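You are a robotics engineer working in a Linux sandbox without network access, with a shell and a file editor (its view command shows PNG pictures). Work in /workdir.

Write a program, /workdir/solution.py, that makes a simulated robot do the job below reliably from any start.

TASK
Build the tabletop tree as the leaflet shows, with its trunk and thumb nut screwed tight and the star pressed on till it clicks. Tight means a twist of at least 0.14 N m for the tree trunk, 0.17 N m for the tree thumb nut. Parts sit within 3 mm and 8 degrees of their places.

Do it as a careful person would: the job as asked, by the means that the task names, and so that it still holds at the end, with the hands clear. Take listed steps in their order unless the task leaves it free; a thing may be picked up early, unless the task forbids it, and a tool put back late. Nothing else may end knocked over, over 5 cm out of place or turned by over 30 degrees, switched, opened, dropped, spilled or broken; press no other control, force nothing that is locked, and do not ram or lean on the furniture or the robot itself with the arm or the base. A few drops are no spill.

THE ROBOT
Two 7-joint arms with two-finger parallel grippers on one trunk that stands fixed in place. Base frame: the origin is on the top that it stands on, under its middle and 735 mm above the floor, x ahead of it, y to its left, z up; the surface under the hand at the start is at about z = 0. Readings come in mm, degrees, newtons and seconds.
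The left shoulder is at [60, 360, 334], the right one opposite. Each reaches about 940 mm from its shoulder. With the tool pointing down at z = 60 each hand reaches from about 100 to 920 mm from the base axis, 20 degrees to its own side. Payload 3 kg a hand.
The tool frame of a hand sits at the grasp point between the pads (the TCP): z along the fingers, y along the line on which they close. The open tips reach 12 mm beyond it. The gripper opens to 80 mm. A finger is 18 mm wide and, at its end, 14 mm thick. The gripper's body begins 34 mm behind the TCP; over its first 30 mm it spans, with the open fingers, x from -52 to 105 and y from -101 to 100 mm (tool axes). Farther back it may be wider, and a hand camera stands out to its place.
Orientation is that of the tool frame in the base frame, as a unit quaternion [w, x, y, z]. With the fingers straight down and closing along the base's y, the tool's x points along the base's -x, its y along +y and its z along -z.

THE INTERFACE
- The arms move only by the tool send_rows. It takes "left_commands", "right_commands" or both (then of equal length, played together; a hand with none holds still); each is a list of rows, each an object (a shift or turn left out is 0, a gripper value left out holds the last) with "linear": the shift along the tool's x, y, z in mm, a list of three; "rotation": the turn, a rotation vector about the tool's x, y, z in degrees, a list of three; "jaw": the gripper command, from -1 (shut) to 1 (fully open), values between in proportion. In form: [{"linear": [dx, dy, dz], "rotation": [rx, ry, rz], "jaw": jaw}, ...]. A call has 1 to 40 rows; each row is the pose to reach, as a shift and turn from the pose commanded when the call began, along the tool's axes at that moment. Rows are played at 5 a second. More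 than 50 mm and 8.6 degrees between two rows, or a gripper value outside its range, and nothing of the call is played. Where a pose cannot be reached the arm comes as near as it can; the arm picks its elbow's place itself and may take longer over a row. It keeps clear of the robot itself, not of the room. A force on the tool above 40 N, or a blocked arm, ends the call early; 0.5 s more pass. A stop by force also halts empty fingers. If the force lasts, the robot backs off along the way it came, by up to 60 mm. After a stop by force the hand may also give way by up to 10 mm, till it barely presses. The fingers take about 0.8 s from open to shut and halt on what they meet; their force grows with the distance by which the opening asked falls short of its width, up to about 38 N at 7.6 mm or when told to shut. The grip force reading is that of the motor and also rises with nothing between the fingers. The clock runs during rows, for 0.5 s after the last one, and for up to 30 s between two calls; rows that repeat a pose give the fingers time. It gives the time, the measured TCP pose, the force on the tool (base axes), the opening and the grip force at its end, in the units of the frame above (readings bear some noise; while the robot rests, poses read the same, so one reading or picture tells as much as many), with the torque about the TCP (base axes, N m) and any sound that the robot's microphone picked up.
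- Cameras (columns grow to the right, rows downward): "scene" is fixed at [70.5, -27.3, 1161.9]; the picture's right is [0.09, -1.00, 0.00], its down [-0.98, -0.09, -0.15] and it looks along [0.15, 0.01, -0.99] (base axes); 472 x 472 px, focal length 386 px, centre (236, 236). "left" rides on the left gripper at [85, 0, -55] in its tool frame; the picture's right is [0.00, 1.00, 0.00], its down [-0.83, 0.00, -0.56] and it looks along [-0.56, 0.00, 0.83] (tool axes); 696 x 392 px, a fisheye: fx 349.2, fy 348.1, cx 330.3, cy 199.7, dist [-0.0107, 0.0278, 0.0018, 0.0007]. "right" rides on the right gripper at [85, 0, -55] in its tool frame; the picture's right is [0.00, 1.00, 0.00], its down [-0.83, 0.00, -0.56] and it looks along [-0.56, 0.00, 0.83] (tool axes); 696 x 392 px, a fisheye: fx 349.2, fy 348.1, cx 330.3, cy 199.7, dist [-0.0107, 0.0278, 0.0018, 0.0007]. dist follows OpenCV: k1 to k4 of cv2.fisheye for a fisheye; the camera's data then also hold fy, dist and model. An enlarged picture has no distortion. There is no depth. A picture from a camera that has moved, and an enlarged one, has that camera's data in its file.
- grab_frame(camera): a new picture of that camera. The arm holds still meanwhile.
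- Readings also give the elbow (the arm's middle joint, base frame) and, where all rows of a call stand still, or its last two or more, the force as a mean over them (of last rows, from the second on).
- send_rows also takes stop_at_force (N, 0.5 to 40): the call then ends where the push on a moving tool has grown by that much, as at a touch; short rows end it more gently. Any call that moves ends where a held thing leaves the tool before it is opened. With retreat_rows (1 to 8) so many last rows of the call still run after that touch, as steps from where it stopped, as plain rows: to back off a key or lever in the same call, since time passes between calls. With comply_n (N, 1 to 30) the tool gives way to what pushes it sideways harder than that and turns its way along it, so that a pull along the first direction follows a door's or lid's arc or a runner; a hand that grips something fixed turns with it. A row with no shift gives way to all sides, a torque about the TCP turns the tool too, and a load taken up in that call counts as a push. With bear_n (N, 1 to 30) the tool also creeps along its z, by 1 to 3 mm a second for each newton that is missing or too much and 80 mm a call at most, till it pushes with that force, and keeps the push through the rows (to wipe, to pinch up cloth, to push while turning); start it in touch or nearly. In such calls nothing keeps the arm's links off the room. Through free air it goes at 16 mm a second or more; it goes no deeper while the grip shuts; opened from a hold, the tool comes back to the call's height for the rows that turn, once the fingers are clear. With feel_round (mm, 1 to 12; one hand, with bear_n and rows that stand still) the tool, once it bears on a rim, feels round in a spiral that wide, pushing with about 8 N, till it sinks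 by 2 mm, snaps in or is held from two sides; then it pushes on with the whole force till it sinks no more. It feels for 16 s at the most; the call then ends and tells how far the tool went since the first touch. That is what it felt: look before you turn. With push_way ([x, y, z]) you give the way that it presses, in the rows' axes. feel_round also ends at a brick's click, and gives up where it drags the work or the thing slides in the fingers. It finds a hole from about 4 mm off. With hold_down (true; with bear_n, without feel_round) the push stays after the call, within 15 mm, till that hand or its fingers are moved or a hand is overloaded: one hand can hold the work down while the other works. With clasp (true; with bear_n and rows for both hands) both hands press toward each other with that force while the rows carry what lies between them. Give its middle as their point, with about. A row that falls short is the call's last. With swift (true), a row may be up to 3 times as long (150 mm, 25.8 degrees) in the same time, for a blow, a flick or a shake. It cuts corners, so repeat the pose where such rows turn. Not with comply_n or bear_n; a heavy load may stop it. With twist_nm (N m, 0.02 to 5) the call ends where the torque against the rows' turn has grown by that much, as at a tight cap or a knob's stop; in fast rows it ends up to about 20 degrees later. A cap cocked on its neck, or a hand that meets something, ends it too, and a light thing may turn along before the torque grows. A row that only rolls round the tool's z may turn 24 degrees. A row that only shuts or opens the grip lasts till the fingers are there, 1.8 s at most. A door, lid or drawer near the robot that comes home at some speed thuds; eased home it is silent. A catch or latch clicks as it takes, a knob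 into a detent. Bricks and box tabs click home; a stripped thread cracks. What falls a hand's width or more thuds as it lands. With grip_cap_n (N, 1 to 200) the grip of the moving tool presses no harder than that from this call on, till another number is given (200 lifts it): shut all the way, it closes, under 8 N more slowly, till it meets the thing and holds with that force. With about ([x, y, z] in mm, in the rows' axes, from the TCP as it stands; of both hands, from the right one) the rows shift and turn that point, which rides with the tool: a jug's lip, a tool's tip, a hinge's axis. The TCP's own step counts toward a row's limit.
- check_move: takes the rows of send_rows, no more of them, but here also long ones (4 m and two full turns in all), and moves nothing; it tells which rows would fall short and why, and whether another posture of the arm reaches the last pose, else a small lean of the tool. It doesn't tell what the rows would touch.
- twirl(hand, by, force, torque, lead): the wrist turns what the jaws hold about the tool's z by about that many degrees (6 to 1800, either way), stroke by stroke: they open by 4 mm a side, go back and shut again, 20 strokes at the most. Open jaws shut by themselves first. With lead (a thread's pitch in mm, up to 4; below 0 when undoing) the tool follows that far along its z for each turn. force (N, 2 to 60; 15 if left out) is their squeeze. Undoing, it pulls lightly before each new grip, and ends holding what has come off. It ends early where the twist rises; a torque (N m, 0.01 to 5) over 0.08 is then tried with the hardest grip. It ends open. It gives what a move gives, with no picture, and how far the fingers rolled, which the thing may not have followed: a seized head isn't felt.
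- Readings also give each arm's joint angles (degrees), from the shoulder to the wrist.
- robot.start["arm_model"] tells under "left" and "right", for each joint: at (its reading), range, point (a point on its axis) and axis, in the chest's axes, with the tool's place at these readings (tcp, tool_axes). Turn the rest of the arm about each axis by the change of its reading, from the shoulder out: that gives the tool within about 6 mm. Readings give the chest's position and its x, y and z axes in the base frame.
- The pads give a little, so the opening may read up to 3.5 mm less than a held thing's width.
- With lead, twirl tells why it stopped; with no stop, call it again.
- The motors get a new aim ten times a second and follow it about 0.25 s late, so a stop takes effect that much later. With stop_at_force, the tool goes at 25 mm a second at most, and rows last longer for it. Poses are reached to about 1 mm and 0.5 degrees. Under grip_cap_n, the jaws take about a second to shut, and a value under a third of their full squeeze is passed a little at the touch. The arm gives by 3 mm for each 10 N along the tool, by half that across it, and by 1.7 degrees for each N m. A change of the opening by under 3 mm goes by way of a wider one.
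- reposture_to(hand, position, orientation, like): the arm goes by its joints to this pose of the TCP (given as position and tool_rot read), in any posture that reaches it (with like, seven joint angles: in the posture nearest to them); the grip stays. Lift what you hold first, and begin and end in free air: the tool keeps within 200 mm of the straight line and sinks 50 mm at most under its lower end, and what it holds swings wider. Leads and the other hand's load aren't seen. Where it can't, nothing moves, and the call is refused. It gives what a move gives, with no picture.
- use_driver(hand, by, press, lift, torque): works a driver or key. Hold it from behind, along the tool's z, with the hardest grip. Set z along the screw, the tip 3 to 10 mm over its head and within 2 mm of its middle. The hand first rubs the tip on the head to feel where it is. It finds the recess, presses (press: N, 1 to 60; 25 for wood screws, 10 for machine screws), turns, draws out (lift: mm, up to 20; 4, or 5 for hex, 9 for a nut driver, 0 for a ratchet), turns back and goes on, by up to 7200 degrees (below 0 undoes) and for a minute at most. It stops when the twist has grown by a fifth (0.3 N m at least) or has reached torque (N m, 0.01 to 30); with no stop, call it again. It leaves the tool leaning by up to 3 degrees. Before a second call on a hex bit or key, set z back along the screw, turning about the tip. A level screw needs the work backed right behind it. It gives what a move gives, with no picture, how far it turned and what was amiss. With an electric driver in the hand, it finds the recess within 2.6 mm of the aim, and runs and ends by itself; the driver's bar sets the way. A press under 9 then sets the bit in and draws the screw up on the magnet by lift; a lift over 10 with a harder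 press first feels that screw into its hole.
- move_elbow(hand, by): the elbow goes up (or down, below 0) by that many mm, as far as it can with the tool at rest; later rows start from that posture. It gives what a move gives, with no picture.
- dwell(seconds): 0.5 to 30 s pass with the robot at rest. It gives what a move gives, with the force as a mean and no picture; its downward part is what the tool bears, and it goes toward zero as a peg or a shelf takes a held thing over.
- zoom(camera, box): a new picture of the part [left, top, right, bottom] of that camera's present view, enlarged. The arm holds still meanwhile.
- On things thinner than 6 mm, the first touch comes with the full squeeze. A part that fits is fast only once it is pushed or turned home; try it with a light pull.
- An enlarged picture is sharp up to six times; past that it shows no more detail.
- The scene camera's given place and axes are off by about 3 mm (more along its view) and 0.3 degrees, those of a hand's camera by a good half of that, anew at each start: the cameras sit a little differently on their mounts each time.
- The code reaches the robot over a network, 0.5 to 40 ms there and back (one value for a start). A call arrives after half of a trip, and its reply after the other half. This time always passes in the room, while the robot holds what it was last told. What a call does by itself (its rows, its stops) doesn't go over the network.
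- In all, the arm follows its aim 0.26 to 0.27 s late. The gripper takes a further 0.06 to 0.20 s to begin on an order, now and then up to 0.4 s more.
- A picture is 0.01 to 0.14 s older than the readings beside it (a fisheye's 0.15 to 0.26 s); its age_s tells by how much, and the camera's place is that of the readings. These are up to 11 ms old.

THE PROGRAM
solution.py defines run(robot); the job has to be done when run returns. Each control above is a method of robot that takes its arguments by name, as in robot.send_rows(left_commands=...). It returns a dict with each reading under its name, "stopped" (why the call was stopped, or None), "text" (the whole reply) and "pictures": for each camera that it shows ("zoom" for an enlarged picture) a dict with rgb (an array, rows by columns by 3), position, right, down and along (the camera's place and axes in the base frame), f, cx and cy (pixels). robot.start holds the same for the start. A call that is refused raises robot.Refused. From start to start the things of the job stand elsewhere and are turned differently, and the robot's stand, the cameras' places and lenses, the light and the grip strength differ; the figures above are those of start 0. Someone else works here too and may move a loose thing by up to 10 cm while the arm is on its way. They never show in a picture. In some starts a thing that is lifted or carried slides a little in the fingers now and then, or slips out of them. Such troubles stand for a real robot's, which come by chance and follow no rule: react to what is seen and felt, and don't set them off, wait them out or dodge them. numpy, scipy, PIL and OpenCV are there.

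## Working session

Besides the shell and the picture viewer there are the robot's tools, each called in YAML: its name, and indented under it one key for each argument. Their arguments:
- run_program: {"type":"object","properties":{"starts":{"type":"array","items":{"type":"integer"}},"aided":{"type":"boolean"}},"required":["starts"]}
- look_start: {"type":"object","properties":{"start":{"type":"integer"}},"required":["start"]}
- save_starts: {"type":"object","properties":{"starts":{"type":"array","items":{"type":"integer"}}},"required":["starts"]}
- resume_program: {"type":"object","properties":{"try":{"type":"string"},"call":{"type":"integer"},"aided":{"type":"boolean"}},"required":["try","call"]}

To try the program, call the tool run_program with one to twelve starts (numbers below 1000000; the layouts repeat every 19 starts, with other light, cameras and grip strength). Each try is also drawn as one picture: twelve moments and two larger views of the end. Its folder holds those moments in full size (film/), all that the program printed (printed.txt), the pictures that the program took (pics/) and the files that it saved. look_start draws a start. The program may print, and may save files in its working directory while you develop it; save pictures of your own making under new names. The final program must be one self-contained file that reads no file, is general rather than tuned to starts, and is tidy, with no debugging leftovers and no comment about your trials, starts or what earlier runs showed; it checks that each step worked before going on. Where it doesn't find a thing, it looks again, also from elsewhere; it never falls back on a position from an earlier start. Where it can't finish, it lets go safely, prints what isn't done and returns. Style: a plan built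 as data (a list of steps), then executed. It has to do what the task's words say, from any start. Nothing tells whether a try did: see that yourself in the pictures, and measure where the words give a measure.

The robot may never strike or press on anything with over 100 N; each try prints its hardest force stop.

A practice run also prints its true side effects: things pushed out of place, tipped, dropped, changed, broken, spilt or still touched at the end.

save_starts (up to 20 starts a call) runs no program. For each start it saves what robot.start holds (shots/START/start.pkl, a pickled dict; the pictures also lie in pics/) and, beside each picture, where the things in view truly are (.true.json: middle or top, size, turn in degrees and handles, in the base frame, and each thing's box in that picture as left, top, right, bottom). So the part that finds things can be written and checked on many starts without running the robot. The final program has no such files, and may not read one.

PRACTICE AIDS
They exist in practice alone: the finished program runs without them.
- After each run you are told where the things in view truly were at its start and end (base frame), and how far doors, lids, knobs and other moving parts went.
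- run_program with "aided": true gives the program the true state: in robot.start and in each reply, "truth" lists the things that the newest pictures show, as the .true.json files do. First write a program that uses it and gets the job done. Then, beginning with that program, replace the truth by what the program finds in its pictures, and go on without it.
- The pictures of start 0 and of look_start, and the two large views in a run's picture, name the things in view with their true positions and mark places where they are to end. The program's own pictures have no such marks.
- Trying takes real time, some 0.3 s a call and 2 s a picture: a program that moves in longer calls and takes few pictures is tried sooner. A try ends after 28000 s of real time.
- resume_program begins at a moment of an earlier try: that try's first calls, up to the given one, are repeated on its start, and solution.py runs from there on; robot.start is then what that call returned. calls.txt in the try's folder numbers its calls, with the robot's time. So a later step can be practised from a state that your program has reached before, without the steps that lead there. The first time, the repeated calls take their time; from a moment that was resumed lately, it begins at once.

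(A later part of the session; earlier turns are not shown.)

```bash
cd /workdir; cat src/a_*.py src/b_*.py src/c_*.py
```

```text
"""Builds the tabletop tree with two arms, from the pictures of the hand cameras.

Lengths are in mm, angles in degrees, poses are 4 x 4 matrices in the base frame.
"""
import collections
import contextlib
import functools
import itertools
import re
from dataclasses import dataclass, field, replace

import cv2
import numpy as np
from scipy.spatial import ConvexHull
from scipy.spatial.transform import Rotation

# ---------------------------------------------------------------- poses


def make_pose(axes, place):
    pose = np.eye(4)
    pose[:3, :3], pose[:3, 3] = axes, place
    return pose


def shift(x=0.0, y=0.0, z=0.0):
    return make_pose(np.eye(3), (x, y, z))


def twist(step):
    """The pose of a shift and a rotation vector, given as six numbers."""
    return make_pose(cv2.Rodrigues(np.radians(np.array(step[3:], float)))[0], step[:3])


def untwist(pose):
    return np.r_[pose[:3, 3], Rotation.from_matrix(pose[:3, :3]).as_rotvec(degrees=True)]


def turn(x=0.0, y=0.0, z=0.0):
    return twist([0, 0, 0, x, y, z])


def inv(pose):
    return make_pose(pose[:3, :3].T, -pose[:3, :3].T @ pose[:3, 3])


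def apply(pose, points):
    return np.asarray(points, float) @ pose[:3, :3].T + pose[:3, 3]


def origin(pose):
    return pose[:3, 3].copy()


def heading(pose):
    return np.degrees(np.arctan2(pose[1, 0], pose[0, 0]))


def lean(pose):
    return np.degrees(np.arccos(np.clip(pose[2, 2], -1, 1)))


def wrap(angle, period=360):
    return (angle + period / 2) % period - period / 2


def first(item):
    return item[0]


def norm(vectors):
    return np.sqrt(np.einsum("...i,...i", vectors, vectors))


def unit(vectors):
    return vectors / (norm(vectors)[..., None] + 1e-12)


def pointing(yaw, pitch):
    """Fingers down, the camera behind them as seen along yaw. Pitch raises the camera."""
    return turn(z=yaw) @ turn(y=180 + pitch)


# ---------------------------------------------------------------- shapes


def line(start, end, spacing):
    """Samples of a straight edge, each a point and a direction."""
    start, end = np.array(start, float), np.array(end, float)
    count = max(1, round(norm(end - start) / spacing))
    points = start + np.outer((np.arange(count) + 0.5) / count, end - start)
    return np.stack([points, np.tile(unit(end - start), (count, 1))], 1)


def ring(radius, z, count=48):
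    """Samples of a round edge about the z axis."""
    angle = np.arange(count) * 2 * np.pi / count
    cos, sin = np.cos(angle), np.sin(angle)
    return np.stack([np.c_[radius * cos, radius * sin, 0 * cos + z], np.c_[-sin, cos, 0 * cos]], 1)


def drum(radius, low, high):
    return np.vstack([ring(radius, z, 16)[:, 0] for z in (low, high)])


def box(xs, ys, zs):
    return np.stack(np.meshgrid(xs, ys, zs), -1).reshape(-1, 3).astype(float)


def slab(profile, half):
    """The corners of a profile in x and z that is drawn out along y."""
    return np.array([(x, y, z) for x, z in profile for y in (-half, half)], float)


def slab_edges(profile, half, spacing):
    edges = []
    for (x0, z0), (x1, z1) in zip(profile, profile[1:] + profile[:1]):
        edges += [line((x0, y, z0), (x1, y, z1), spacing) for y in (-half, half)]
        edges.append(line((x0, -half, z0), (x0, half, z0), spacing))
    return edges


def surface(corners, spacing):
    """Points spread over a convex solid."""
    points = []
    for a, b, c in corners[ConvexHull(corners).simplices]:
        count = int(max(norm(b - a), norm(c - a), norm(c - b)) / spacing * 2) + 1
        u, v = np.array(np.triu_indices(count + 1)) / count
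        points.append(a + np.outer(u, b - a) + np.outer(1 - v, c - a))
    points = np.vstack([corners, *points])
    return points[np.unique(np.round(points / spacing), axis=0, return_index=True)[1]]


class Shape:
    """Convex solids, the edges that show in a picture, and barrels whose sides show too.

    A dark shape is known to be darker than what lies around it.
    """

    def __init__(self, solids, edges=(), barrels=(), dark=False, spacing=4.0):
        self.planes = [np.unique(ConvexHull(s).equations.round(5), axis=0) for s in solids]
        self.edges = np.vstack([np.zeros((0, 2, 3)), *edges])
        points = np.vstack([*solids, self.edges[:, 0]])
        self.corners = points[ConvexHull(points).vertices]
        self.skin = np.vstack([surface(s, spacing) for s in solids])
        self.middle = (self.corners.min(0) + self.corners.max(0)) / 2
        self.radius = norm(self.corners - self.middle).max()
        self.barrels, self.dark = barrels, dark

    def outline(self, eye):
        """The edge samples that are seen from eye."""
        edges = [self.edges]
        for ends, count in self.barrels:
            if norm(eye[:2]) > 2 * ends[0][0]:
                for side in (-1, 1):
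                    angle = np.arctan2(eye[1], eye[0]) + side * np.arccos(ends[0][0] / norm(eye[:2]))
                    start, end = [(r * np.cos(angle), r * np.sin(angle), z) for r, z in ends[::side]]
                    edges.append(line(start, end, (ends[1][1] - ends[0][1]) / count))
        edges = np.vstack(edges)
        return edges[~self.hides(edges[:, 0], eye, -0.3)]

    def distance(self, points):
        """A lower bound of the distance from the shape to the nearest of some points, 30 mm at most."""
        points = points[((points > self.corners.min(0) - 30) & (points < self.corners.max(0) + 30)).all(1)]
        return min((planes[:, :3] @ points.T + planes[:, 3:]).max(0).min(initial=30) for planes in self.planes)

    def hides(self, points, eye, margin):
        """Which points lie behind the shape, grown by margin, as seen from eye."""
        hidden = np.zeros(len(points), bool)
        if (norm(np.cross(unit(points - eye), self.middle - eye)) > self.radius + 5).all():
            return hidden
        for planes in self.planes:
            near = points @ planes[:, :3].T + planes[:, 3] - margin
            far = planes[:, :3] @ eye + planes[:, 3] - margin
            share = near / (near - far + 1e-12)
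            enter = np.where(near > 0, np.where(far > 0, 2, share), 0).max(1)
            leave = np.where((near <= 0) & (far > 0), share, 1).min(1)
            hidden |= enter < leave
        return hidden


def turned_shape(low, high, *rings):
    """A round part whose side runs from low to high, with further rings; each is a radius and a height."""
    edges = [ring(radius, z) for radius, z in (low, high, *rings)]
    return Shape([np.vstack([ring(*end, 16)[:, 0] for end in (low, high)])], edges, [((low, high), 8)])


def bough_shape(length, notch_up):
    slope = [(length / 2, 0), (length / 2, 3.7), (length / 2 - 26, 26)]
    if notch_up:
        half, web = slope + [(9.4, 26), (7.4, 24), (7.4, 13)], (0, 13)
    else:
        half, web = [(7.4, 13), (7.4, 2), (9.4, 0)] + slope, (13, 26)
    profile = half + [(-x, z) for x, z in reversed(half)]
    wings = [slab([(side * x, z) for x, z in half + [(7.4, 2 * web[0])]], 7) for side in (-1, 1)]
    edges = slab_edges(profile, 7, 3) + [ring(3.5, z, 24) for z in web]
    return Shape(wings + [box((-12, 12), (-7, 7), web)], edges)


def star_shape():
    angles, radii = np.radians(np.arange(10) * 36), np.tile([29.6, 13.3], 5)
    profile = list(zip(radii * np.sin(angles), 26 + radii * np.cos(angles)))
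    rays = [slab([(0, 26), profile[i - 1], profile[i], profile[i + 1]], 5.9) for i in range(0, 10, 2)]
    return Shape(rays + [drum(5.5, 0, 16)], slab_edges(profile, 5.9, 2) + [ring(5.5, 0, 16)])


def rod_shape(low, top, count, *solids):
    """A 6 mm rod with a chamfered tip."""
    edges = [ring(1.9, top, 24), ring(2.9, top - 1.5, 32)]
    return [drum(2.9, low, top - 1.5), *solids], edges, [(((2.9, low), (2.9, top - 1.5)), count)]


def trunk_shape():
    solids, edges, barrels = rod_shape(FOOT_TOP, TRUNK_TOP, 70, drum(13.9, 0, FOOT_TOP))
    edges += [ring(13.9, 0), ring(13.9, FOOT_TOP)]
    return Shape(solids, edges, barrels + [(((13.9, 0), (13.9, FOOT_TOP)), 12)], spacing=3)


BASE_TOP, STUD_TOP, FOOT_TOP, TRUNK_TOP = 26, 10, 26, 197
BASE = Shape([drum(75, 0, BASE_TOP)], [ring(75, BASE_TOP, 120), ring(75, 0, 120)], dark=True, spacing=6)
STUD = Shape(*rod_shape(0, STUD_TOP, 16))
ROD_TIP = Shape(*rod_shape(TRUNK_TOP - 60, TRUNK_TOP, 45))
TRUNK, STAR = trunk_shape(), star_shape()
COLLAR = turned_shape((27, 0), (25, 20), (15.2, 0), (15.2, 20))
BEAD = turned_shape((12, 0.8), (12, 13.2), (4.3, 0), (4.3, 14), (3.5, 0.8), (3.5, 13.2))
NUT = turned_shape((12.2, 0.6), (12.2, 9.4), (11.85, 0), (11.85, 10), (4.05, 0), (4.05, 10))
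LEAFLET = Shape([slab([(0, 0), (193, 265), (205, 0)], 210)],
                [line((0, -210, 0), (0, 210, 0), 5)] + [line((0, y, 0), (193, y, 265), 5) for y in (-210, 210)],
                spacing=10)

PAD_EDGES = np.array([
    [(8.9, 1.5, 8.8), (8.9, 8.5, 8.85)], [(8.9, 9.25, 8), (8.9, 9.35, -5.4)],
    [(-8.6, 1, -6.1), (-8.6, 7, -6.25)], [(8.9, 14.05, 7.6), (8.9, 14.1, -2.9)],
    [(8.15, 8.2, -6.2), (-7.85, 8.2, -6.2)], [(-8.6, 8.25, -7.7), (-8.6, 12.05, -15.2)]])
PAD = 2.5  # the middle of a pad along the tool's z
HAND = Shape([
    np.vstack([box((-19, 19), (-102, 102), [-34]), box((-32, 32), (-102, 102), [-100])]),
    box((-52.5, -20), (-17, 17), (-44.5, -90)),
    slab([(25, -89), (68, -72), (68, -92), (25, -110)], 10),
    slab([(68, -72), (78, -59), (88, -52.5), (97, -49), (104.5, -60), (95, -92), (68, -92)], 16),
    drum(46, -100, -160), box((-22, 22), (-100, 100), (-125, -160))], spacing=6)
FINGER_SOLIDS = [box((-9, 9), (0, 14.5), (-7, 12)),
                 np.vstack([box((-9, 9), (7.5, 16), [-7]), box((-10.5, 10.5), (14, 27), (-24, -36))])]
FINGER = Shape(FINGER_SOLIDS, spacing=3)
COLUMN, MAST = Shape([drum(95, 0, 410)], spacing=8), Shape([drum(35, 0, 900)], spacing=8)


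def both_fingers(items, gap):
    return [(item + (0, gap / 2, 0)) * (1, side, 1) for item in items for side in (-1, 1)]


@functools.lru_cache(None)
def fingers(gap):
    return Shape(both_fingers(FINGER_SOLIDS, gap), spacing=30)


OPEN_PADS = Shape([drum(1, 0, 1)], [line(*edge, 0.5) for edge in both_fingers(PAD_EDGES, 80)])


# ---------------------------------------------------------------- pictures

# Brightness counts for less than colour, as shadows have edges too.
CHANNELS = np.array([[0.33, 0.33, 0.33], [1.6, -1.6, 0], [0.6, 0.6, -1.2]], np.float32).T

# Colours by how much redder and bluer they are than the board, and whether they glare.
COLOURS = {
    "dark": lambda r, b, glare: (r + b < -0.33) & (b - r > 0.25),
    "pale": lambda r, b, glare: (r + b < -0.33) & (b - r <= 0.25) & (r < -0.2),
    "green": lambda r, b, glare: (r + b < -0.33) & (r < -0.2),
    "gold": lambda r, b, glare: (b < -0.3) & (r > -0.18) | glare,
    "red": lambda r, b, glare: (r > 0.25) & (b > -0.05),
    "wood": lambda r, b, glare: (abs(r - 0.05) < 0.17) & (b > -0.3) & (b - r < 0.16),
    "board": lambda r, b, glare: np.hypot(r, b) < 0.09,
    "paper": lambda r, b, glare: np.hypot(r + 0.11, b - 0.16) < 0.08,
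    "mat": lambda r, b, glare: np.hypot(r + 0.28, b - 0.11) < 0.11,
}


def tint(rgb):
    red, green, blue = cv2.split(cv2.log(rgb + 5))
    return red - green, blue - green


class Camera:
    """A hand camera: its lens, its place on the tool with a correction, and how it sees the board's wood."""

    def __init__(self, picture, tool):
        axes = Rotation.from_matrix(np.column_stack([picture["right"], picture["down"], picture["along"]]))
        self.lens = picture
        self.size = np.array(picture["rgb"].shape[1::-1])
        self.mount = inv(tool) @ make_pose(axes.as_matrix(), picture["position"])
        self.fix = np.eye(4)
        self.wood = np.zeros(2)

    def pixels(self, local):
        """Where points in the camera's frame fall in its whole picture."""
        angle = np.arctan2(norm(local[..., :2]), local[..., 2])[..., None]
        bent = angle * np.polyval([*self.lens["dist"][::-1], 1], angle * angle)
        return unit(local[..., :2]) * bent * (self.lens["f"], self.lens["fy"]) + (self.lens["cx"], self.lens["cy"])


class Eye:
    """A hand camera at a pose of its tool, with the things that may hide others from it."""

    def __init__(self, camera, tool, screens):
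        self.camera, self.tool, self.screens = camera, tool, list(screens)

    @property
    def pose(self):
        return self.tool @ self.camera.mount @ self.camera.fix

    def shows(self, local):
        pixels = self.camera.pixels(local)
        return ((pixels > 0) & (pixels < self.camera.size)).all(-1)

    def outline(self, shape, pose, screens=()):
        """The edge samples of a shape at a pose that show from here."""
        eye = origin(self.pose)
        edges = shape.outline(apply(inv(pose), eye))
        edges = edges[self.shows(apply(inv(self.pose) @ pose, edges[:, 0]))]
        for other in [*self.screens, *screens]:
            edges = edges[~other.hides(apply(pose, edges[:, 0]), eye, 0.7)]
        return edges

    def share(self, shape, pose, screens=()):
        """How much of a shape's outline is neither hidden nor out of the picture."""
        return len(self.outline(shape, pose, screens)) / (len(shape.outline(apply(inv(pose), origin(self.pose)))) + 1)


class View(Eye):
    """An enlarged picture."""

    def __init__(self, picture, camera, tool, screens=()):
        super().__init__(camera, tool, screens)
        self.rgb = picture["rgb"].astype(np.float32)
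        self.f, self.centre = picture["f"], np.array([picture["cx"], picture["cy"]])
        self.blurs, self.grains, self.masks = {}, {}, {}

    def project(self, local):
        return self.f * local[..., :2] / np.maximum(local[..., 2:], 1) + self.centre

    def shows(self, local):
        pixels = self.project(local)
        return ((pixels > 3) & (pixels < np.array(self.rgb.shape[1::-1]) - 4)).all(-1) & super().shows(local)

    def scale(self, point):
        """Pixels to the mm at a point."""
        return self.f / max(30, apply(inv(self.pose), point)[2])

    def blurred(self, width):
        level = max(0, round(2 * np.log2(width / 0.8)))
        if level not in self.blurs:
            self.blurs[level] = cv2.GaussianBlur(self.rgb, (0, 0), 0.8 * 2 ** (level / 2))
        return self.blurs[level]

    def grain(self, scale):
        """How much the picture is shrunk to 1.5 pixels a mm, and its edges' doubled directions there."""
        shrink = 1.5 ** -max(0, round(np.log(scale / 1.5) / np.log(1.5)))
        if shrink not in self.grains:
            small = cv2.resize(self.rgb, None, fx=shrink, fy=shrink, interpolation=cv2.INTER_AREA)
            small = cv2.GaussianBlur(small, (0, 0), 0.9)
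            level = small.mean(-1, keepdims=True) + 20
            dy, dx = (d @ CHANNELS / level for d in np.gradient(small, axis=(0, 1)))
            xx, yy, xy = (dx * dx).sum(-1), (dy * dy).sum(-1), (dx * dy).sum(-1)
            grain = np.dstack([xx - yy, 2 * xy]) / (xx + yy + 0.03 ** 2)[..., None]
            self.grains[shrink] = cv2.GaussianBlur(grain, (0, 0), 0.8)
        return shrink, self.grains[shrink]

    def mask(self, colour):
        """Where the picture has a colour."""
        if colour not in self.masks:
            rgb = self.blurred(1.1)
            red, blue = tint(rgb)
            glare = cv2.inRange(rgb, (235,) * 3, (256,) * 3) > 0
            self.masks[colour] = COLOURS[colour](red - self.camera.wood[0], blue - self.camera.wood[1], glare)
        return self.masks[colour]

    def matches(self, colour, points):
        """Which points of the room show in this view with a colour."""
        local = apply(inv(self.pose), points)
        x, y = np.moveaxis(self.project(local).round().astype(int), -1, 0)
        match = self.mask(colour)[y.clip(0, self.rgb.shape[0] - 1), x.clip(0, self.rgb.shape[1] - 1)]
        match[match] = self.shows(local[match])
        return match

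    def trace(self, edges, local):
        """The pixels of edge samples, and the directions across the edges there."""
        pixels = self.project(apply(local, edges[:, 0]))
        along = unit(self.project(apply(local, edges[:, 0] + 0.1 * edges[:, 1])) - pixels)
        return pixels, along[:, ::-1] * (-1, 1)


def nearest_edges(view, pixels, across, reach, dark):
    """For each sample the offset in pixels to the likeliest edge within reach, and its strength."""
    blur = max(0.8, reach / 6)
    steps = np.linspace(-1.25, 1.25, 21) * reach
    along = across[:, ::-1] * (1, -1)
    colours = 0
    for aside in (-2 * blur, 0, 2 * blur):
        spots = (pixels + aside * along)[:, None] + steps[:, None] * across[:, None]
        colours = colours + cv2.remap(view.blurred(blur), spots.astype(np.float32), None, cv2.INTER_CUBIC,
                                      borderMode=cv2.BORDER_REPLICATE) / 3
    pace = steps[1] - steps[0]
    rise = (colours[:, 2:] - colours[:, :-2]) @ CHANNELS / (2 * pace)
    slope = np.maximum(rise[..., 0], 0) if dark else norm(rise)
    before, here, after = slope[:, :-2], slope[:, 1:-1], slope[:, 2:]
    offset = steps[2:-2] + pace * np.clip(0.5 * (before - after) / (before - 2 * here + after - 1e-9), -0.5, 0.5)
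    contrast = here * 2.5 * np.hypot(blur, 1) / (colours[:, 2:-2].mean(-1) + 20)
    strength = contrast ** 2 / (contrast ** 2 + 0.12 ** 2) * ((here >= before) & (here >= after))
    best = np.argmax(strength * np.sqrt(contrast) * np.exp(-1.5 * (offset / reach) ** 2), 1)
    rows = np.arange(len(pixels))
    return offset[rows, best], strength[rows, best]


def adjust(shape, views, locate, spread, reaches, screens=()):
    """Fits the numbers x so that the shape at locate(x, view) lies on the edges in the views.

    spread is how far each number may be from zero, reaches how far edges are sought in each round.
    """
    spread = np.array(spread, float)
    x = np.zeros(len(spread))
    for reach in reaches:
        slopes, misses, weights, widths = [], [], [], []
        for view in views:
            pose, back = locate(x, view), inv(view.pose)
            edges = view.outline(shape, pose, screens)
            if len(edges) < 5:
                continue
            pixels, across = view.trace(edges, back @ pose)
            span = max(3.0, reach * view.scale(apply(pose, edges[:, 0].mean(0))))
            miss, strength = nearest_edges(view, pixels, across, span, shape.dark)
            moved = [view.project(apply(back @ locate(x + 0.01 * step, view), edges[:, 0])) for step in np.eye(len(x))]
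            slopes.append(((np.array(moved) - pixels) * across).sum(-1).T / 0.01)
            misses.append(miss)
            weights.append(strength)
            widths.append(np.full(len(miss), span))
        if not slopes:
            break
        slopes, misses, weights, widths = (np.concatenate(v) for v in (slopes, misses, weights, widths))
        change = np.zeros(len(x))
        for tolerance in (0.8, 0.5, 0.3, 0.2, 0.2):
            trust = weights / (1 + ((misses - slopes @ change) / (tolerance * widths)) ** 2) ** 2 / (0.5 * widths) ** 2
            normal = (slopes.T * trust) @ slopes + np.diag(spread ** -2)
            change = np.linalg.solve(normal, slopes.T @ (trust * misses) - x / spread ** 2)
        x = x + change
    return x


def agreement(shape, pose, views, screens=()):
    """The share of a shape's visible outline that lies on edges in the views."""
    hits = []
    for view in views:
        edges = view.outline(shape, pose, screens)
        if len(edges):
            slack = max(1.3, 0.5 * view.scale(apply(pose, edges[:, 0].mean(0))))
            miss, strength = nearest_edges(view, *view.trace(edges, inv(view.pose) @ pose), 2.5 * slack, shape.dark)
            hits.extend(strength * np.exp(-0.5 * (miss / slack) ** 2))
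    return np.sum(hits) / (len(hits) + 5)


def fit(shape, pose, views, spread, reach=2.5, screens=(), frame=None):
    """The pose near the given one that suits the views best. spread is along and about the frame's axes."""
    frame = shift(*apply(pose, shape.middle)) if frame is None else frame
    rest = inv(frame) @ pose

    def locate(x, view=None):
        return frame @ twist(x) @ rest

    return locate(adjust(shape, views, locate, spread, np.geomspace(reach, 0.9, 5), screens))


def grid(*reaches, step=1.5):
    """Shifts along x, y and z, each up to its reach."""
    return box(*(np.arange(-(reach // step), reach // step + 1) * step for reach in reaches))


def sweep(shape, pose, view, shifts, screens=()):
    """A quick measure of agreement for each of many shifts of a pose."""
    edges = view.outline(shape, pose, screens)
    if len(edges) < 12:
        return np.zeros(len(shifts))
    edges = edges[np.linspace(0, len(edges) - 1, min(len(edges), 70)).astype(int)]
    back = inv(view.pose)
    across = view.trace(edges, back @ pose)[1]
    doubled = np.c_[across[:, 0] ** 2 - across[:, 1] ** 2, 2 * across.prod(1)].astype(np.float32)
    shrink, grain = view.grain(view.scale(apply(pose, edges[:, 0].mean(0))))
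    x, y, z = (np.add.outer(a, b) for a, b in zip((back[:3, :3] @ shifts.T).astype(np.float32),
                                                  apply(back @ pose, edges[:, 0]).T.astype(np.float32)))
    zoom, centre = np.float32(view.f * shrink) / z, ((view.centre + 0.5) * shrink - 0.5).astype(np.float32)
    seen = cv2.remap(grain, x * zoom + centre[0], y * zoom + centre[1], cv2.INTER_NEAREST)
    return seen.reshape(len(shifts), -1) @ doubled.ravel() / (len(edges) + 5)


def search(shape, poses, views, shifts, screens=()):
    """The best shift of each pose, as (score, pose), the best first."""
    found = []
    for pose in poses:
        scores = sum(sweep(shape, pose, view, shifts, screens) for view in views) / len(views)
        found.append((scores.max(), shift(*shifts[scores.argmax()]) @ pose))
    return sorted(found, key=lambda item: -item[0])
```

```bash
cd /workdir; cat src/d_*.py
```

```text
# ---------------------------------------------------------------- the table and what is on it

BOARD_TOP, CLUTTER_TOP = 9, 80
FOUND = 0.5  # the agreement from which a thing counts as seen


@dataclass(eq=False)
class Thing:
    """rests are the ways it can lie on a floor at z = 0, the usual one first."""
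    shape: Shape
    pose: np.ndarray = None
    name: str = ""
    colour: str = "wood"
    rests: list = field(default_factory=list)

    @property
    def middle(self):
        return apply(self.pose, self.shape.middle)

    def hides(self, points, eye, margin):
        back = inv(self.pose)
        return self.shape.hides(apply(back, points), apply(back, eye), margin)

    def overlaps(self, others, depth):
        """Whether the thing and one of the others reach into each other by more than depth."""
        for other in others:
            apart = norm(self.middle - other.middle)
            if apart < 13:
                return True
            if apart < self.shape.radius + other.shape.radius:
                for a, b in ((self, other), (other, self)):
                    points = apply(inv(a.pose), apply(b.pose, b.shape.skin))
                    if any(((points @ p[:, :3].T + p[:, 3]).max(1) < -depth).any() for p in a.shape.planes):
                        return True
        return False


def resting(shape, *turns):
    """Poses that set a shape, turned in these ways, on z = 0 with its middle over the origin."""
    poses = [way @ shift(*-shape.middle) for way in turns]
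    return [shift(z=-apply(pose, shape.corners)[:, 2].min()) @ pose for pose in poses]


class Floor:
    """The height of the table cell by cell: the mat, the board on it, and unknown things."""
    STEP, CORNER, CELLS = 4, np.array([-40, -800]), (220, 400)

    def __init__(self, views):
        seen = {colour: self.map(views, colour, z) for colour, z in (("board", BOARD_TOP), ("mat", 0))}
        self.board = self.largest(seen["board"] & ~seen["mat"], 3)
        rim = cv2.convexHull(cv2.findNonZero(self.board.astype(np.uint8)))
        self.board = cv2.fillConvexPoly(np.zeros(self.CELLS, np.uint8), rim, 1) > 0
        table = self.opened(seen["mat"], 7) | self.board
        clutter = self.opened(~table, 15)
        self.heights = np.where(clutter, CLUTTER_TOP, self.board * BOARD_TOP)
        self.low, self.high = (pick(self.points(0)[table], 0)[:2] for pick in (np.min, np.max))

    def points(self, z):
        cells = np.moveaxis(np.indices(self.CELLS), 0, -1) * self.STEP + self.CORNER
        return np.dstack([cells, np.zeros(self.CELLS) + z])

    def map(self, views, colour, z):
        return np.any([view.matches(colour, self.points(z)) for view in views], 0)

    @staticmethod
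    def opened(mask, size):
        disc = cv2.getStructuringElement(cv2.MORPH_ELLIPSE, (size, size))
        return cv2.morphologyEx(mask.astype(np.uint8), cv2.MORPH_OPEN, disc) > 0

    def largest(self, mask, size):
        _, labels, stats, _ = cv2.connectedComponentsWithStats(self.opened(mask, size).astype(np.uint8))
        return labels == 1 + np.argmax(np.r_[stats[1:, cv2.CC_STAT_AREA], 0])

    def at(self, points):
        cells = np.round((np.asarray(points)[..., :2] - self.CORNER) / self.STEP).astype(int)
        return self.heights[tuple(np.moveaxis(np.clip(cells, 0, np.array(self.CELLS) - 1), -1, 0))]


def patches(view, colour, floor, known):
    """The patches of a colour that no known thing explains, as points a little above the table."""
    mask = Floor.opened(view.mask(colour)[::2, ::2], 3)
    eye = origin(view.pose)
    rays = np.c_[(2 * np.c_[columns, rows] - view.centre) / view.f, np.ones(len(rows))] @ view.pose[:3, :3].T
    points = eye + rays * (BOARD_TOP + 14 - eye[2]) / np.minimum(rays[:, 2:], -0.1)
    keep = view.shows(apply(inv(view.pose), points))
    for thing in [*known, *view.screens]:
        keep[keep] = ~thing.hides(points[keep], eye, 4)
    mask[rows, columns] = keep
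    labels = cv2.connectedComponents(cv2.dilate(mask.astype(np.uint8), np.ones((7, 7))))[1][rows, columns] * keep
    found = [points[labels == label] for label in np.unique(labels[keep])]
    return [patch for patch in found
            if 4 * len(patch) > 150 * view.scale(patch[0]) ** 2 and floor.at(patch.mean(0)) < CLUTTER_TOP]


def strip(patch):
    """The middle, heading and length of the fullest straight strip in a patch."""
    yaws = np.radians(np.arange(0, 180, 4))
    across = (patch[:, :2] - patch[:, :2].mean(0)) @ [-np.sin(yaws), np.cos(yaws)]
    offsets = np.arange(-60, 61, 6)
    counts = (abs(across[::len(patch) // 300 + 1, :, None] - offsets) < 9).sum(0)
    way, offset = np.unravel_index(counts.argmax(), counts.shape)
    inside = abs(across[:, way] - offsets[offset]) < 22
    middle, size, yaw = cv2.minAreaRect(patch[inside, :2].astype(np.float32))
    return np.array(middle), yaw + 90 * (size[1] > size[0]), max(size)


def guesses(thing, rest, views, floor, marks):
    """Rough poses for a thing in one of its rests, as (score, pose, view). marks are its colour's patches."""
    def standing(place, yaws, tilts=(0,)):
        return [shift(*place[:2], BOARD_TOP - 3 if tilt else floor.at(place) % CLUTTER_TOP)
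                @ turn(z=yaw) @ turn(y=tilt) @ rest for yaw in yaws for tilt in tilts]

    yaws = range(0, 360, 12) if 1 < lean(rest) < 179 or thing.shape is STAR else [0]
    if thing.colour == "wood":
        for place in grid(450, 720, 0, step=90) + (400, 0, 20):
            near = [view for view in views if view.shows(apply(inv(view.pose), place))]
            for view in sorted(near, key=lambda v: norm(origin(v.pose) - place))[:2]:
                yield from ((*peak, view) for peak in peaks(thing.shape, standing(place, yaws), view, floor))
    for view, patch in marks:
        place, tilts = patch.mean(0), [0]
        if thing.colour in ("dark", "pale"):
            place, yaw, length = strip(patch)
            if abs(length - np.ptp(thing.shape.corners[:, 0])) > 25:
                continue
            yaws = [yaw + side + off for side in (0, 180)[:1 + (abs(rest[2, 1]) > 0.5)] for off in (-4, -2, 0, 2, 4)]
            if (floor.at(place + grid(16, 16, 0, step=16) * length / 60) == 0).any():
                tilts += [-10, -5, 5, 10]
        reach = 24 if thing.shape is STAR else 14
        yield *search(thing.shape, standing(place, yaws, tilts), [view], grid(reach, reach, 0))[0], view


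def peaks(shape, poses, view, floor):
    """The good places for a shape within a tile of the table."""
    shifts = grid(48, 48, 0, step=1.6)
    free = floor.at(origin(poses[0]) + shifts) < CLUTTER_TOP
    if not free.any():
        return
    scores = np.array([sweep(shape, pose, view, shifts) for pose in poses]) * free
    for _ in range(3):
        way, spot = np.unravel_index(scores.argmax(), scores.shape)
        yield scores[way, spot], shift(*shifts[spot]) @ poses[way]
        scores[:, norm(shifts - shifts[spot]) < 18] = 0


def colour_share(thing, pose, view, screens):
    """How much of what shows of a thing at a pose has its colour."""
    eye = origin(view.pose)
    points = apply(pose, thing.shape.skin[::len(thing.shape.skin) // 150 + 1])
    points = points[Thing(thing.shape, pose).hides(points, eye, -1.5) & view.shows(apply(inv(view.pose), points))]
    for other in [*view.screens, *screens]:
        points = points[~other.hides(points, eye, 1)]
    near = 0.42 * view.matches("green", points) * (thing.colour in ("dark", "pale"))
    return np.maximum(view.matches(thing.colour, points), near).sum() / (len(points) + 1)


def likeness(thing, pose, views, screens):
    """How well a thing at a pose explains the views. Its colour counts for less where two views agree on its edges."""
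    edges = min(agreement(thing.shape, pose, [view], screens) for view in views)
    colour = np.mean([colour_share(thing, pose, view, screens) for view in views])
    return edges * np.clip(colour / 0.55, 0.7 * (len(views) > 1), 1)


def nearest_rest(thing, pose):
    return max(thing.rests, key=lambda rest: rest[2, :3] @ pose[2, :3])


def levelled(thing, pose):
    """The pose, turned about the thing's middle into the nearest of its rests."""
    rest = nearest_rest(thing, pose)
    level = turn(z=heading(pose @ inv(rest))) @ rest
    return shift(*apply(pose, thing.shape.middle) - apply(level, thing.shape.middle)) @ level


def grounded(thing, pose, view, floor):
    """The pose, moved along the line of sight till the thing rests on the table."""
    middle, corners = apply(pose, thing.shape.middle), apply(pose, thing.shape.corners)
    foot = corners[np.argmin(corners[:, 2] + 0.02 * norm(corners - middle))]
    stand = apply(nearest_rest(thing, pose), thing.shape.corners)[:, 2].min()
    ray = middle - origin(view.pose)
    return shift(*ray * (floor.at(foot) % CLUTTER_TOP + stand - corners[:, 2].min()) / ray[2]) @ pose


def settle(thing, pose, views, floor, screens):
    """Fits a thing on the table, level unless a slant suits the views clearly better. Gives a score too."""
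    level = grounded(thing, levelled(thing, pose), views[0], floor)
    level = fit(thing.shape, level, views, (4, 4, 0.3, 0.05, 0.05, 3), 3, screens)
    options = [(likeness(thing, level, views, screens), level)]
    if len(thing.rests) > 1 and (options[0][0] < 0.85 or len(views) > 1):
        for start in (level, pose):
            slanted = fit(thing.shape, start, views, (4, 4, 4, 6, 6, 3), 4, screens)
            score = likeness(thing, slanted, views, screens) - 0.05
            options.append((score, slanted if len(views) > 1 else grounded(thing, slanted, views[0], floor)))
    return max(options, key=first)


def find(things, views, floor, known, thorough):
    """Gives a pose to those things that the views show. Wooden ones are sought lying over only if thorough."""
    marks = {colour: [(view, patch) for view in views if colour != "wood" for patch in patches(view, colour, floor, known)]
             for colour in {thing.colour for thing in things}}
    finds = []
    for thing in {thing.shape: thing for thing in things}.values():
        for rest in thing.rests if thorough or thing.colour != "wood" else thing.rests[:1]:
            rough = sorted(guesses(thing, rest, views, floor, marks[thing.colour]), key=lambda guess: -guess[0])
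            tried = []
            for score, pose, view in rough:
                found = Thing(thing.shape, pose)
                if score < max(0.2, 0.6 * rough[0][0]) or len(tried) > 3 + 2 * sum(t.shape is thing.shape for t in things):
                    break
                if sum(norm(found.middle - place) < 15 for place in tried) < 2 and not found.overlaps(known, 6):
                    tried.append(found.middle)
                    score, found.pose = settle(thing, pose, [view], floor, known)
                    score -= 0.03 * (rest is not thing.rests[0])
                    finds.append((score * min(1, view.share(thing.shape, found.pose, known) / 0.8), found))
    taken = list(known)
    for score, found in sorted(finds, key=lambda item: -item[0]):
        wanted = [thing for thing in things if thing.shape is found.shape and thing.pose is None]
        if wanted and score > FOUND and not found.overlaps(taken, 3):
            wanted[0].pose = found.pose
            taken.append(wanted[0])


def find_leaflet(views, floor):
    """The leaflet's pose, from its lower edge: the near side of the largest patch of paper."""
    paper = floor.largest(floor.map(views, "paper", BOARD_TOP) & floor.board, 3)
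    points = floor.points(BOARD_TOP)[paper]
    if len(points) < 500:
        return None
    edge = points[points[:, 0] < points[:, 0].min() + 30]
    start = shift(edge[:, 0].min(), (edge[:, 1].min() + edge[:, 1].max()) / 2, BOARD_TOP)
    return search(LEAFLET, [start @ turn(z=yaw) for yaw in range(-12, 13, 2)], views, grid(16, 24, 0, step=2))[0][1]


def wood_tint(views):
    """The tint of the board, which is the commonest warm one."""
    tints = np.vstack([np.dstack(tint(view.blurred(1.1)[::8, ::8])).reshape(-1, 2) for view in views])
    warm = tints[(tints[:, 0] > 0.03) & (tints[:, 0] - tints[:, 1] > 0.22)]
    middle = np.median(warm, 0)
    for reach in (0.12, 0.08, 0.05, 0.05):
        middle = warm[norm(warm - middle) < reach].mean(0)
    return middle
```

```bash
cd /workdir; cat src/e_*.py
```

```text
# ---------------------------------------------------------------- the parts and how they can be held

UPRIGHT, ON_SIDE, UPSIDE_DOWN = np.eye(4), turn(x=90), turn(x=180)
HALF_TURNS, ALL_TURNS = [UPRIGHT, turn(z=180)], [turn(z=yaw) for yaw in range(0, 360, 15)]


@dataclass(eq=False)
class Hold:
    """The tool's pose in a part's frame, the width between the pads, and how much it is disliked."""
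    tool: np.ndarray
    width: float
    cost: float = 0.0
    spare: float = 14.0

    @property
    def opening(self):
        return min(80, self.width + self.spare)

    def clears(self, other):
        """Whether two hands can come to these holds, and leave them, without touching."""
        points = np.vstack([HAND.skin, *both_fingers([FINGER.skin], self.opening)])
        places = [inv(other.tool @ shift(z=-a)) @ self.tool @ shift(z=-b) for a, b in ((0, 0), (0, 25), (25, 0), (50, 0))]
        return all(shape.distance(apply(place, points)) > berth
                   for place in places for shape, berth in ((fingers(round(other.opening)), 5), (HAND, 12)))


@dataclass(eq=False)
class Part(Thing):
    twins: list = None  # the turns that leave it looking the same
    holds: list = None
    seat: np.ndarray = None  # its pose on the finished tree
    mouth: float = 0.0  # the height in it at which its hole begins
    fall: float = 0.0  # how far it may be left to slide down the rod
    screwed: bool = False
    lopsided: bool = False  # held off its hole, so that it can pivot in the fingers
    offered: bool = False  # has been brought to the rod
    placed: bool = False

    def __post_init__(self):
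        self.holds = [hold for hold in self.holds if HAND.distance(apply(inv(hold.tool), self.shape.skin)) > 3]

    @property
    def rim(self):
        """How far above its seat it is when its hole meets the tip."""
        return BASE_TOP + (STUD_TOP if self.shape is TRUNK else TRUNK_TOP) - self.seat[2, 3] - self.mouth


def holds(pinches, pitches, liked=0, roll=0):
    """Holds with the pads' middle at (x, y, z, width, cost), closing along y or along y rolled about x."""
    return [Hold(shift(x, y, z) @ turn(x=roll) @ pointing(0, pitch) @ shift(z=-PAD), width,
                 cost + abs(wrap(pitch - liked)) / 25)
            for x, y, z, width, cost in pinches for pitch in pitches]


def crosswise(grips):
    return [replace(hold, tool=turn(z=90) @ hold.tool) for hold in grips]


def round_part(name, colour, shape, level, fall=0):
    """A ring that goes on the rod. If it has far to go, the hand leans to let the rod pass."""
    width, _, height = np.ptp(shape.corners, axis=0)
    liked, grips = 36 if fall else 0, []
    for pitch in (0, 12, 24, 36, 48, 58, -15, -30, -42):
        lowest = 1.6 + (12 - PAD) * np.cos(np.radians(pitch)) + 9 * abs(np.sin(np.radians(pitch)))
        grips += holds([(max(0, pitch) / 15, 0, max(lowest, 0.6 * height), width, 0)], [pitch], liked)
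    grips += holds([(-4, 0, 0.6 * height, width, 0), (0, 0, height / 2, width, 1)], (-50, -60, -90), liked)
    ways = [UPRIGHT, shift(z=height) @ UPSIDE_DOWN]
    rests = resting(shape, UPRIGHT, ON_SIDE)
    if shape is COLLAR:
        grips += crosswise(holds([(0, 0, 6, width, 3)], (150, 180, 210), 180))
        ways, rests = [UPRIGHT], rests + resting(shape, UPSIDE_DOWN)
    return Part(shape, None, name, colour, rests, [way @ spin for way in ways for spin in ALL_TURNS], grips,
                shift(z=level), fall=fall, screwed=not fall)


def bough(size, colour, length, level):
    shape = bough_shape(length, colour == "dark")
    offsets = [x for x in (21, 27, 33, 39, 45, 52, 59) if x <= length / 2 - 15]
    grips = holds([(-x, 0, 14.5, 14, x / 30) for x in offsets], (0, -10, -20, -30), -10)
    grips += holds([(side * x, 0, 14.5, 14, 1 + x / 30) for x in offsets[:4] for side in (-1, 1)], (15, 30), 15)
    grips += holds([(x, 0, 11.5, 14, 4) for x in (-26, 26)], (150, 180, 210), 180)
    ends = [side * x for side in (-1, 1) for x in {13, min(40, length / 2 - 29.5)}]
    for roll in (90, -90):
        grips += holds([(x, 4.5 * np.sign(-roll), 13, 26, 4) for x in ends], (-20, 0, 15, 30), 0, roll)
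    return Part(shape, None, f"{size} {colour} bough", colour, resting(shape, UPRIGHT, ON_SIDE, UPSIDE_DOWN), HALF_TURNS,
                grips, shift(z=level) @ turn(z=90 * (colour == "dark")), mouth=13 * (colour == "pale"), lopsided=True)


def trunk():
    grips = holds([(0, 0, TRUNK_TOP - 16.5, 6, 0)], [0]) + holds([(x, 0, z, 6, 2) for x in (0, -3) for z in (85, 105)], [-60])
    return Part(TRUNK, None, "trunk", "wood", resting(TRUNK, UPRIGHT, turn(x=-93.5)), ALL_TURNS, grips,
                shift(z=BASE_TOP), screwed=True)


def star():
    grips = holds([(0, 0, 31, 12, 0)], (0, 15, 30, -15, -30)) + holds([(0, 0, 31, 12, 2)], (60, -60))
    grips += crosswise(holds([(x, 0, 35, 57, 4) for x in (-6, 6)], (-60, -90, -120, 60, 90, 120)))
    return Part(STAR, None, "star", "gold", [shift(z=8)] + resting(STAR, ON_SIDE), HALF_TURNS, grips,
                shift(z=BASE_TOP + TRUNK_TOP - 10) @ turn(z=90))


# ---------------------------------------------------------------- reach and clearance

ROW_SHIFT, ROW_TURN = 45, 8


class Trouble(Exception):
    """Something went wrong that another attempt may mend."""


class Misjudged(Trouble):
    """A close look has shown that a plan does not fit. A new plan needs no new look."""


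class Reach:
    """Where an arm's elbow and wrist go, with the elbow up, and how near its joints come to their stops."""

    def __init__(self, model, chest):
        points, tcp = np.add(model["point"], chest), np.add(model["tcp"], chest)
        self.joints = list(zip(points, np.array(model["axis"]), model["at"]))
        self.tool, self.shoulder = make_pose(np.transpose(model["tool_axes"]), tcp), points[1]
        self.upper, self.fore = norm(points[3] - points[1]), norm(points[4] - points[3])
        self.back = (tcp - points[5]) @ model["tool_axes"][2]
        self.aside = norm(np.cross(tcp - points[5], model["tool_axes"][2]))
        self.kink = np.arccos(abs(unit(points[4] - points[3]) @ model["axis"][4]))
        self.side = np.sign(self.shoulder[1])
        self.rolls = np.sort(np.array(model["range"][6]) * self.side)

    def solve(self, poses):
        """For many poses: the strain (inf out of reach), the wrist's roll, and points along the arm."""
        ahead = poses[:, :3, 2]
        wrist = flange = poses[:, :3, 3] - self.back * ahead
        for _ in range(8):
            span, way = norm(wrist - self.shoulder), unit(wrist - self.shoulder)
            hinge = unit(np.cross((0, 0, 1), way))
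            bend = np.arccos(np.clip((span ** 2 + self.fore ** 2 - self.upper ** 2) / (2 * span * self.fore), -1, 1))
            link, fore = (way * np.cos(a)[:, None] + np.cross(hinge, way) * np.sin(a)[:, None]
                          for a in (bend, bend + self.kink))
            out = unit(np.cross(ahead, np.cross(fore, ahead) + 0.5 * hinge))
            wrist = flange - self.aside * out
        axis = np.cross(out, ahead)
        flex = np.degrees(np.arctan2((fore * out).sum(1), (fore * ahead).sum(1)))
        roll = np.degrees(np.arctan2(-(poses[:, :3, 1] * out).sum(1), -(poses[:, :3, 0] * out).sum(1)))
        roll = self.rolls.mean() + wrap(roll - self.rolls.mean())
        room = np.array([(span - 240) / 55, (self.upper + self.fore - 12 - span) / 50,
                         (flex + 20) / 25, (165 - flex) / 20, (axis * hinge).sum(1) / 0.5,
                         (roll - self.rolls[0] - 14) / 20, (self.rolls[1] - 14 - roll) / 20,
                         (norm(flange[:, :2] - self.shoulder[:2] * (1, -1)) - 200) / 30])
        sound = (room > 0).all(0)
        elbow = wrist - self.fore * link
        balls = [flange + 30 * ahead, flange - 30 * ahead, wrist + 30 * axis, wrist - 30 * axis]
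        balls += [wrist + (elbow - wrist) * share for share in np.linspace(0, 1, 6)]
        strain = (2 * (1 - room).clip(0) ** 2).sum(0) + abs(roll - self.rolls.mean()) / 600
        return np.where(sound, strain, np.inf), roll, np.stack(balls, 1)

    def forward(self, angles):
        """The tool's pose at these joint angles, and a point and the axis of each joint."""
        pose, points, axes = np.eye(4), [], []
        for (point, axis, rest), angle in zip(self.joints, angles):
            points.append(apply(pose, point))
            axes.append(pose[:3, :3] @ axis)
            pose = pose @ shift(*point) @ turn(*axis * (angle - rest)) @ shift(*-point)
        return pose @ self.tool, np.array(points), np.array(axes)

    def usual(self, pose):
        """Rough joint angles for a pose. The elbow is up, and tucked in where it would stand out behind the shoulder."""
        _, rolls, balls = self.solve(pose[None])
        x, y, _ = balls[0, 4] - self.shoulder
        inward = -self.side * np.degrees(np.arctan2(y, x))
        tuck = max(inward, 0) * np.clip((400 - np.hypot(x, y)) / 200, 0, 0.7)
        return np.array([inward - tuck, 0, tuck, 120, 0, 60, rolls[0] * self.side])

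    def posture(self, pose, near=None):
        """Joint angles for a pose: near the given ones if there are such, else the usual ones."""
        angles = self.usual(pose) if near is None else np.array(near)
        for _ in range(40):
            tool, points, axes = self.forward(angles)
            miss = np.r_[(origin(pose) - origin(tool)) / 4, untwist(pose @ inv(tool))[3:]]
            if norm(miss) < 0.1:
                return angles
            slopes = np.hstack([np.cross(np.radians(axes), origin(tool) - points) / 4, axes])
            slopes[2] = 0
            step = slopes @ np.linalg.solve(slopes.T @ slopes + 1e-3 * np.eye(6), miss)
            angles += step / max(1, abs(step).max() / 15)
        if near is None:
            raise Trouble("the place is out of reach")
        return self.posture(pose)

    def handy(self, pose):
        """The pose, moved sideways to where the hand can rise freely: neither near the robot nor far out."""
        if pose[2, 3] > 380:
            return pose
        pose = shift(max(0, 200 - pose[0, 3])) @ pose
        for back, berth in ((0, 250), (self.back, 335)):
            point = apply(pose, (0, 0, -back))[:2]
            home, away = self.shoulder[:2] - point, point - abs(self.shoulder[:2]) * (1, np.sign(point[1]))
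            way = unit(unit(away) + 0.8 * unit(home))
            pose = shift(*way * (np.sqrt((away @ way) ** 2 + max(0, berth ** 2 - away @ away)) - away @ way)) @ pose
        return shift(*unit(home) * max(0, norm(home) - 690)) @ pose


def rows_between(start, goal, step=ROW_SHIFT):
    change = untwist(inv(start) @ goal)
    return max(norm(change[:3]) / step, norm(change[3:]) / ROW_TURN)


class Space:
    """What an arm that comes from above has to keep clear of, as maps of heights for several berths."""
    BERTHS, COSTS, ARM = (3, 6, 11, 18), (2.5, 1.2, 0.5), 60

    def __init__(self, things, floor):
        def finer(heights):
            return np.kron(heights, np.ones((2, 2))).astype(np.float32)

        def walls(berth):
            return finer(np.where((floor.points(0)[..., :2] + berth > floor.high + (60, 0)).any(-1), 900, -99))

        def topped(tops, things):
            for thing in things:
                points = apply(thing.pose, np.vstack([thing.shape.skin, thing.shape.edges[:, 0]]))
                np.maximum.at(tops.reshape(-1), self.cells(*points.T[:2]), points[:, 2])
            return cv2.morphologyEx(tops, cv2.MORPH_CLOSE, np.ones((5, 5)))

        def roof(tops, berth, least):
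            size = 2 * round(berth / 2) + 1
            grown = cv2.dilate(tops, cv2.getStructuringElement(cv2.MORPH_ELLIPSE, (size, size)))
            return np.maximum(grown + 0.7 * berth, ground + least)

        ground = finer(floor.heights)
        robot = [thing for thing in things if thing.shape in (COLUMN, MAST)]
        low = topped(np.where(ground == CLUTTER_TOP, ground, -99), [thing for thing in things if thing not in robot])
        high = topped(np.maximum(low, walls(0)), robot)
        self.hand = [roof(high, berth, 4) for berth in self.BERTHS]
        self.tips = [roof(high, berth - 1.4, 1) for berth in self.BERTHS]
        self.arm = [np.maximum(roof(high, self.ARM, self.ARM), walls(110))]
        self.hand_air = [np.maximum(roof(low, 18, 4) + 10, CLUTTER_TOP)]
        self.arm_air = [roof(low, self.ARM, self.ARM)]

    @staticmethod
    def cells(x, y):
        rows, columns = 2 * np.array(Floor.CELLS)
        x, y = (((v - corner) / 2 + 1).astype(np.int32) for v, corner in zip((x, y), Floor.CORNER.tolist()))
        return x.clip(0, rows - 1) * columns + y.clip(0, columns - 1)

    def under(self, roofs, x, y, z):
        """For each roof, how far each row of points has to be raised to clear it."""
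        cells = self.cells(x, y)
        return np.array([(roof.take(cells) - z).max(-1) for roof in roofs])

    def lifts(self, roofs, poses, shape):
        poses = poses.astype(np.float32)
        return self.under(roofs, *(poses[:, :3, :3] @ shape.skin.T.astype(np.float32) + poses[:, :3, 3:]).swapaxes(0, 1))

    def hand_lifts(self, tools, openings):
        apart = np.tile(np.eye(4), (len(tools), 1, 1))
        apart[:, 1, 3] = np.asarray(openings) / 2
        return np.max([self.lifts(self.hand, tools, HAND)] +
                      [self.lifts(self.tips, tools @ side @ apart, FINGER) for side in HALF_TURNS], 0)

    def headroom(self, arm, tools):
        """How far each tool pose has to be raised for the arm to move sideways freely."""
        riders = [(HAND, UPRIGHT), *((FINGER, side @ shift(y=y)) for side in HALF_TURNS for y in (5, 20, 40))]
        riders += [(thing.shape, thing.pose) for thing in arm.riders(UPRIGHT)[1:]]
        lifts = [self.lifts(self.hand_air, tools @ pose, shape) for shape, pose in riders]
        return np.max(lifts + [self.under(self.arm_air, *arm.reach.solve(tools)[2].transpose(2, 0, 1))], 0)[0].clip(0)

    def rate(self, reach, tools, openings, slack=0.0, rises=(0, 80, 200)):
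        """The cost of coming down to each tool pose, and how far above it, up to slack, the hand has to stop."""
        costs, shorts = np.where(tools[:, 2, 2] < -0.45, 0.0, np.inf), np.zeros(len(tools))
        solved = [reach.solve(shift(z=rise) @ tools) for rise in rises]
        costs += np.max([strain for strain, _, _ in solved], 0)
        fine = np.isfinite(costs)
        lifts = self.hand_lifts(tools[fine], np.broadcast_to(openings, len(tools))[fine])
        short = np.maximum(lifts[0], self.under(self.arm, *solved[0][2][fine].transpose(2, 0, 1))[0]).clip(0)
        costs[fine] += np.where(short > slack, np.inf, np.minimum(short, 2) + short / 25 + self.COSTS @ (lifts[1:] > short))
        shorts[fine] = short
        return costs, shorts


@dataclass
class Way:
    """An arm and its hold on a part, the part's pose among its twins, and how far above that the hand stops."""
    cost: float
    arm: object
    hold: Hold
    pose: np.ndarray = None
    short: float = 0.0
    before: object = None

    @property
    def tool(self):
        return shift(z=self.short) @ self.pose @ self.hold.tool


def ways(before, space, pose, twins, slack=2.5):
    """Goes on from earlier ways, each with its arm and hold, to a pose of the part. The cheapest comes first."""
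    poses, found = pose @ np.array(twins), []
    for arm in dict.fromkeys(way.arm for way in before):
        own = [way for way in before if way.arm is arm]
        tools = (poses @ np.array([way.hold.tool for way in own])[:, None]).reshape(-1, 4, 4)
        openings = np.repeat([way.hold.opening for way in own], len(poses))
        costs, shorts = (v.reshape(len(own), -1) for v in space.rate(arm.reach, tools, openings, slack))
        found += [Way(way.cost + costs[i, best], arm, way.hold, poses[best], shorts[i, best], way)
                  for i, (way, best) in enumerate(zip(own, costs.argmin(1)))]
    return cheapest_first(found)


def cheapest_first(found):
    return sorted((way for way in found if np.isfinite(way.cost)), key=lambda way: way.cost)


def swung_ways(before, space, part):
    """Ways to take a part with the fingers at an angle to it, so that it swings into line as they shut."""
    found = []
    for way, skew in itertools.product(before, (0, 20, 40, 60)):
        grip, poses = shift(*origin(way.hold.tool @ shift(z=PAD))), []
        for twin, side in itertools.product(part.twins, {-skew, skew}):
            pads = shift(*origin(part.pose @ twin @ grip))
            swing = pads @ np.array([turn(z=yaw) for yaw in np.linspace(0, side, 5)]) @ inv(pads) @ part.pose @ twin
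            if space.lifts(space.hand[:1], swing[1:], part.shape).max() < 12:
                poses += [swing[-1] @ grip @ turn(x=roll) @ inv(grip) for roll in (0, -18, 18)]
        if poses:
            slant = np.radians(skew)
            hold = replace(way.hold, spare=way.hold.width * (1 / np.cos(slant) - 1) + 18 * np.tan(slant) + 16)
            found += ways([Way(way.cost + 1 + skew / 20, way.arm, hold)], space, UPRIGHT, poses, 10.5)
    return found


def meeting(takes, seatings):
    """The best way for the other hand to take a part over in the air, each hand coming from its own side."""
    poses = np.array([make_pose(axes, (400, 0, 420)) for axes in Rotation.create_group("I").as_matrix()])
    poses = np.vstack([poses @ twist([0, 0, 0, *off]) for off in grid(16, 16, 16, step=16)])

    def strains(way):
        tools = poses @ way.hold.tool
        across, down = -way.arm.reach.side * tools[:, 1, 2], -tools[:, 2, 2]
        return np.where((across > 0.5) & (down > 0.15), way.cost + way.arm.reach.solve(tools)[0] - down, np.inf)

    pairs = itertools.product(*([(way, strains(way)) for way in group] for group in (takes, seatings)))
    found = [Way((a + b).min(), taker.arm, taker.hold, poses[(a + b).argmin()], before=giver)
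             for (giver, a), (taker, b) in pairs if giver.arm is not taker.arm]
    return next((way for way in cheapest_first(found) if way.hold.clears(way.before.hold)), None)


def least(found):
    return found[0].cost if found else np.inf
```

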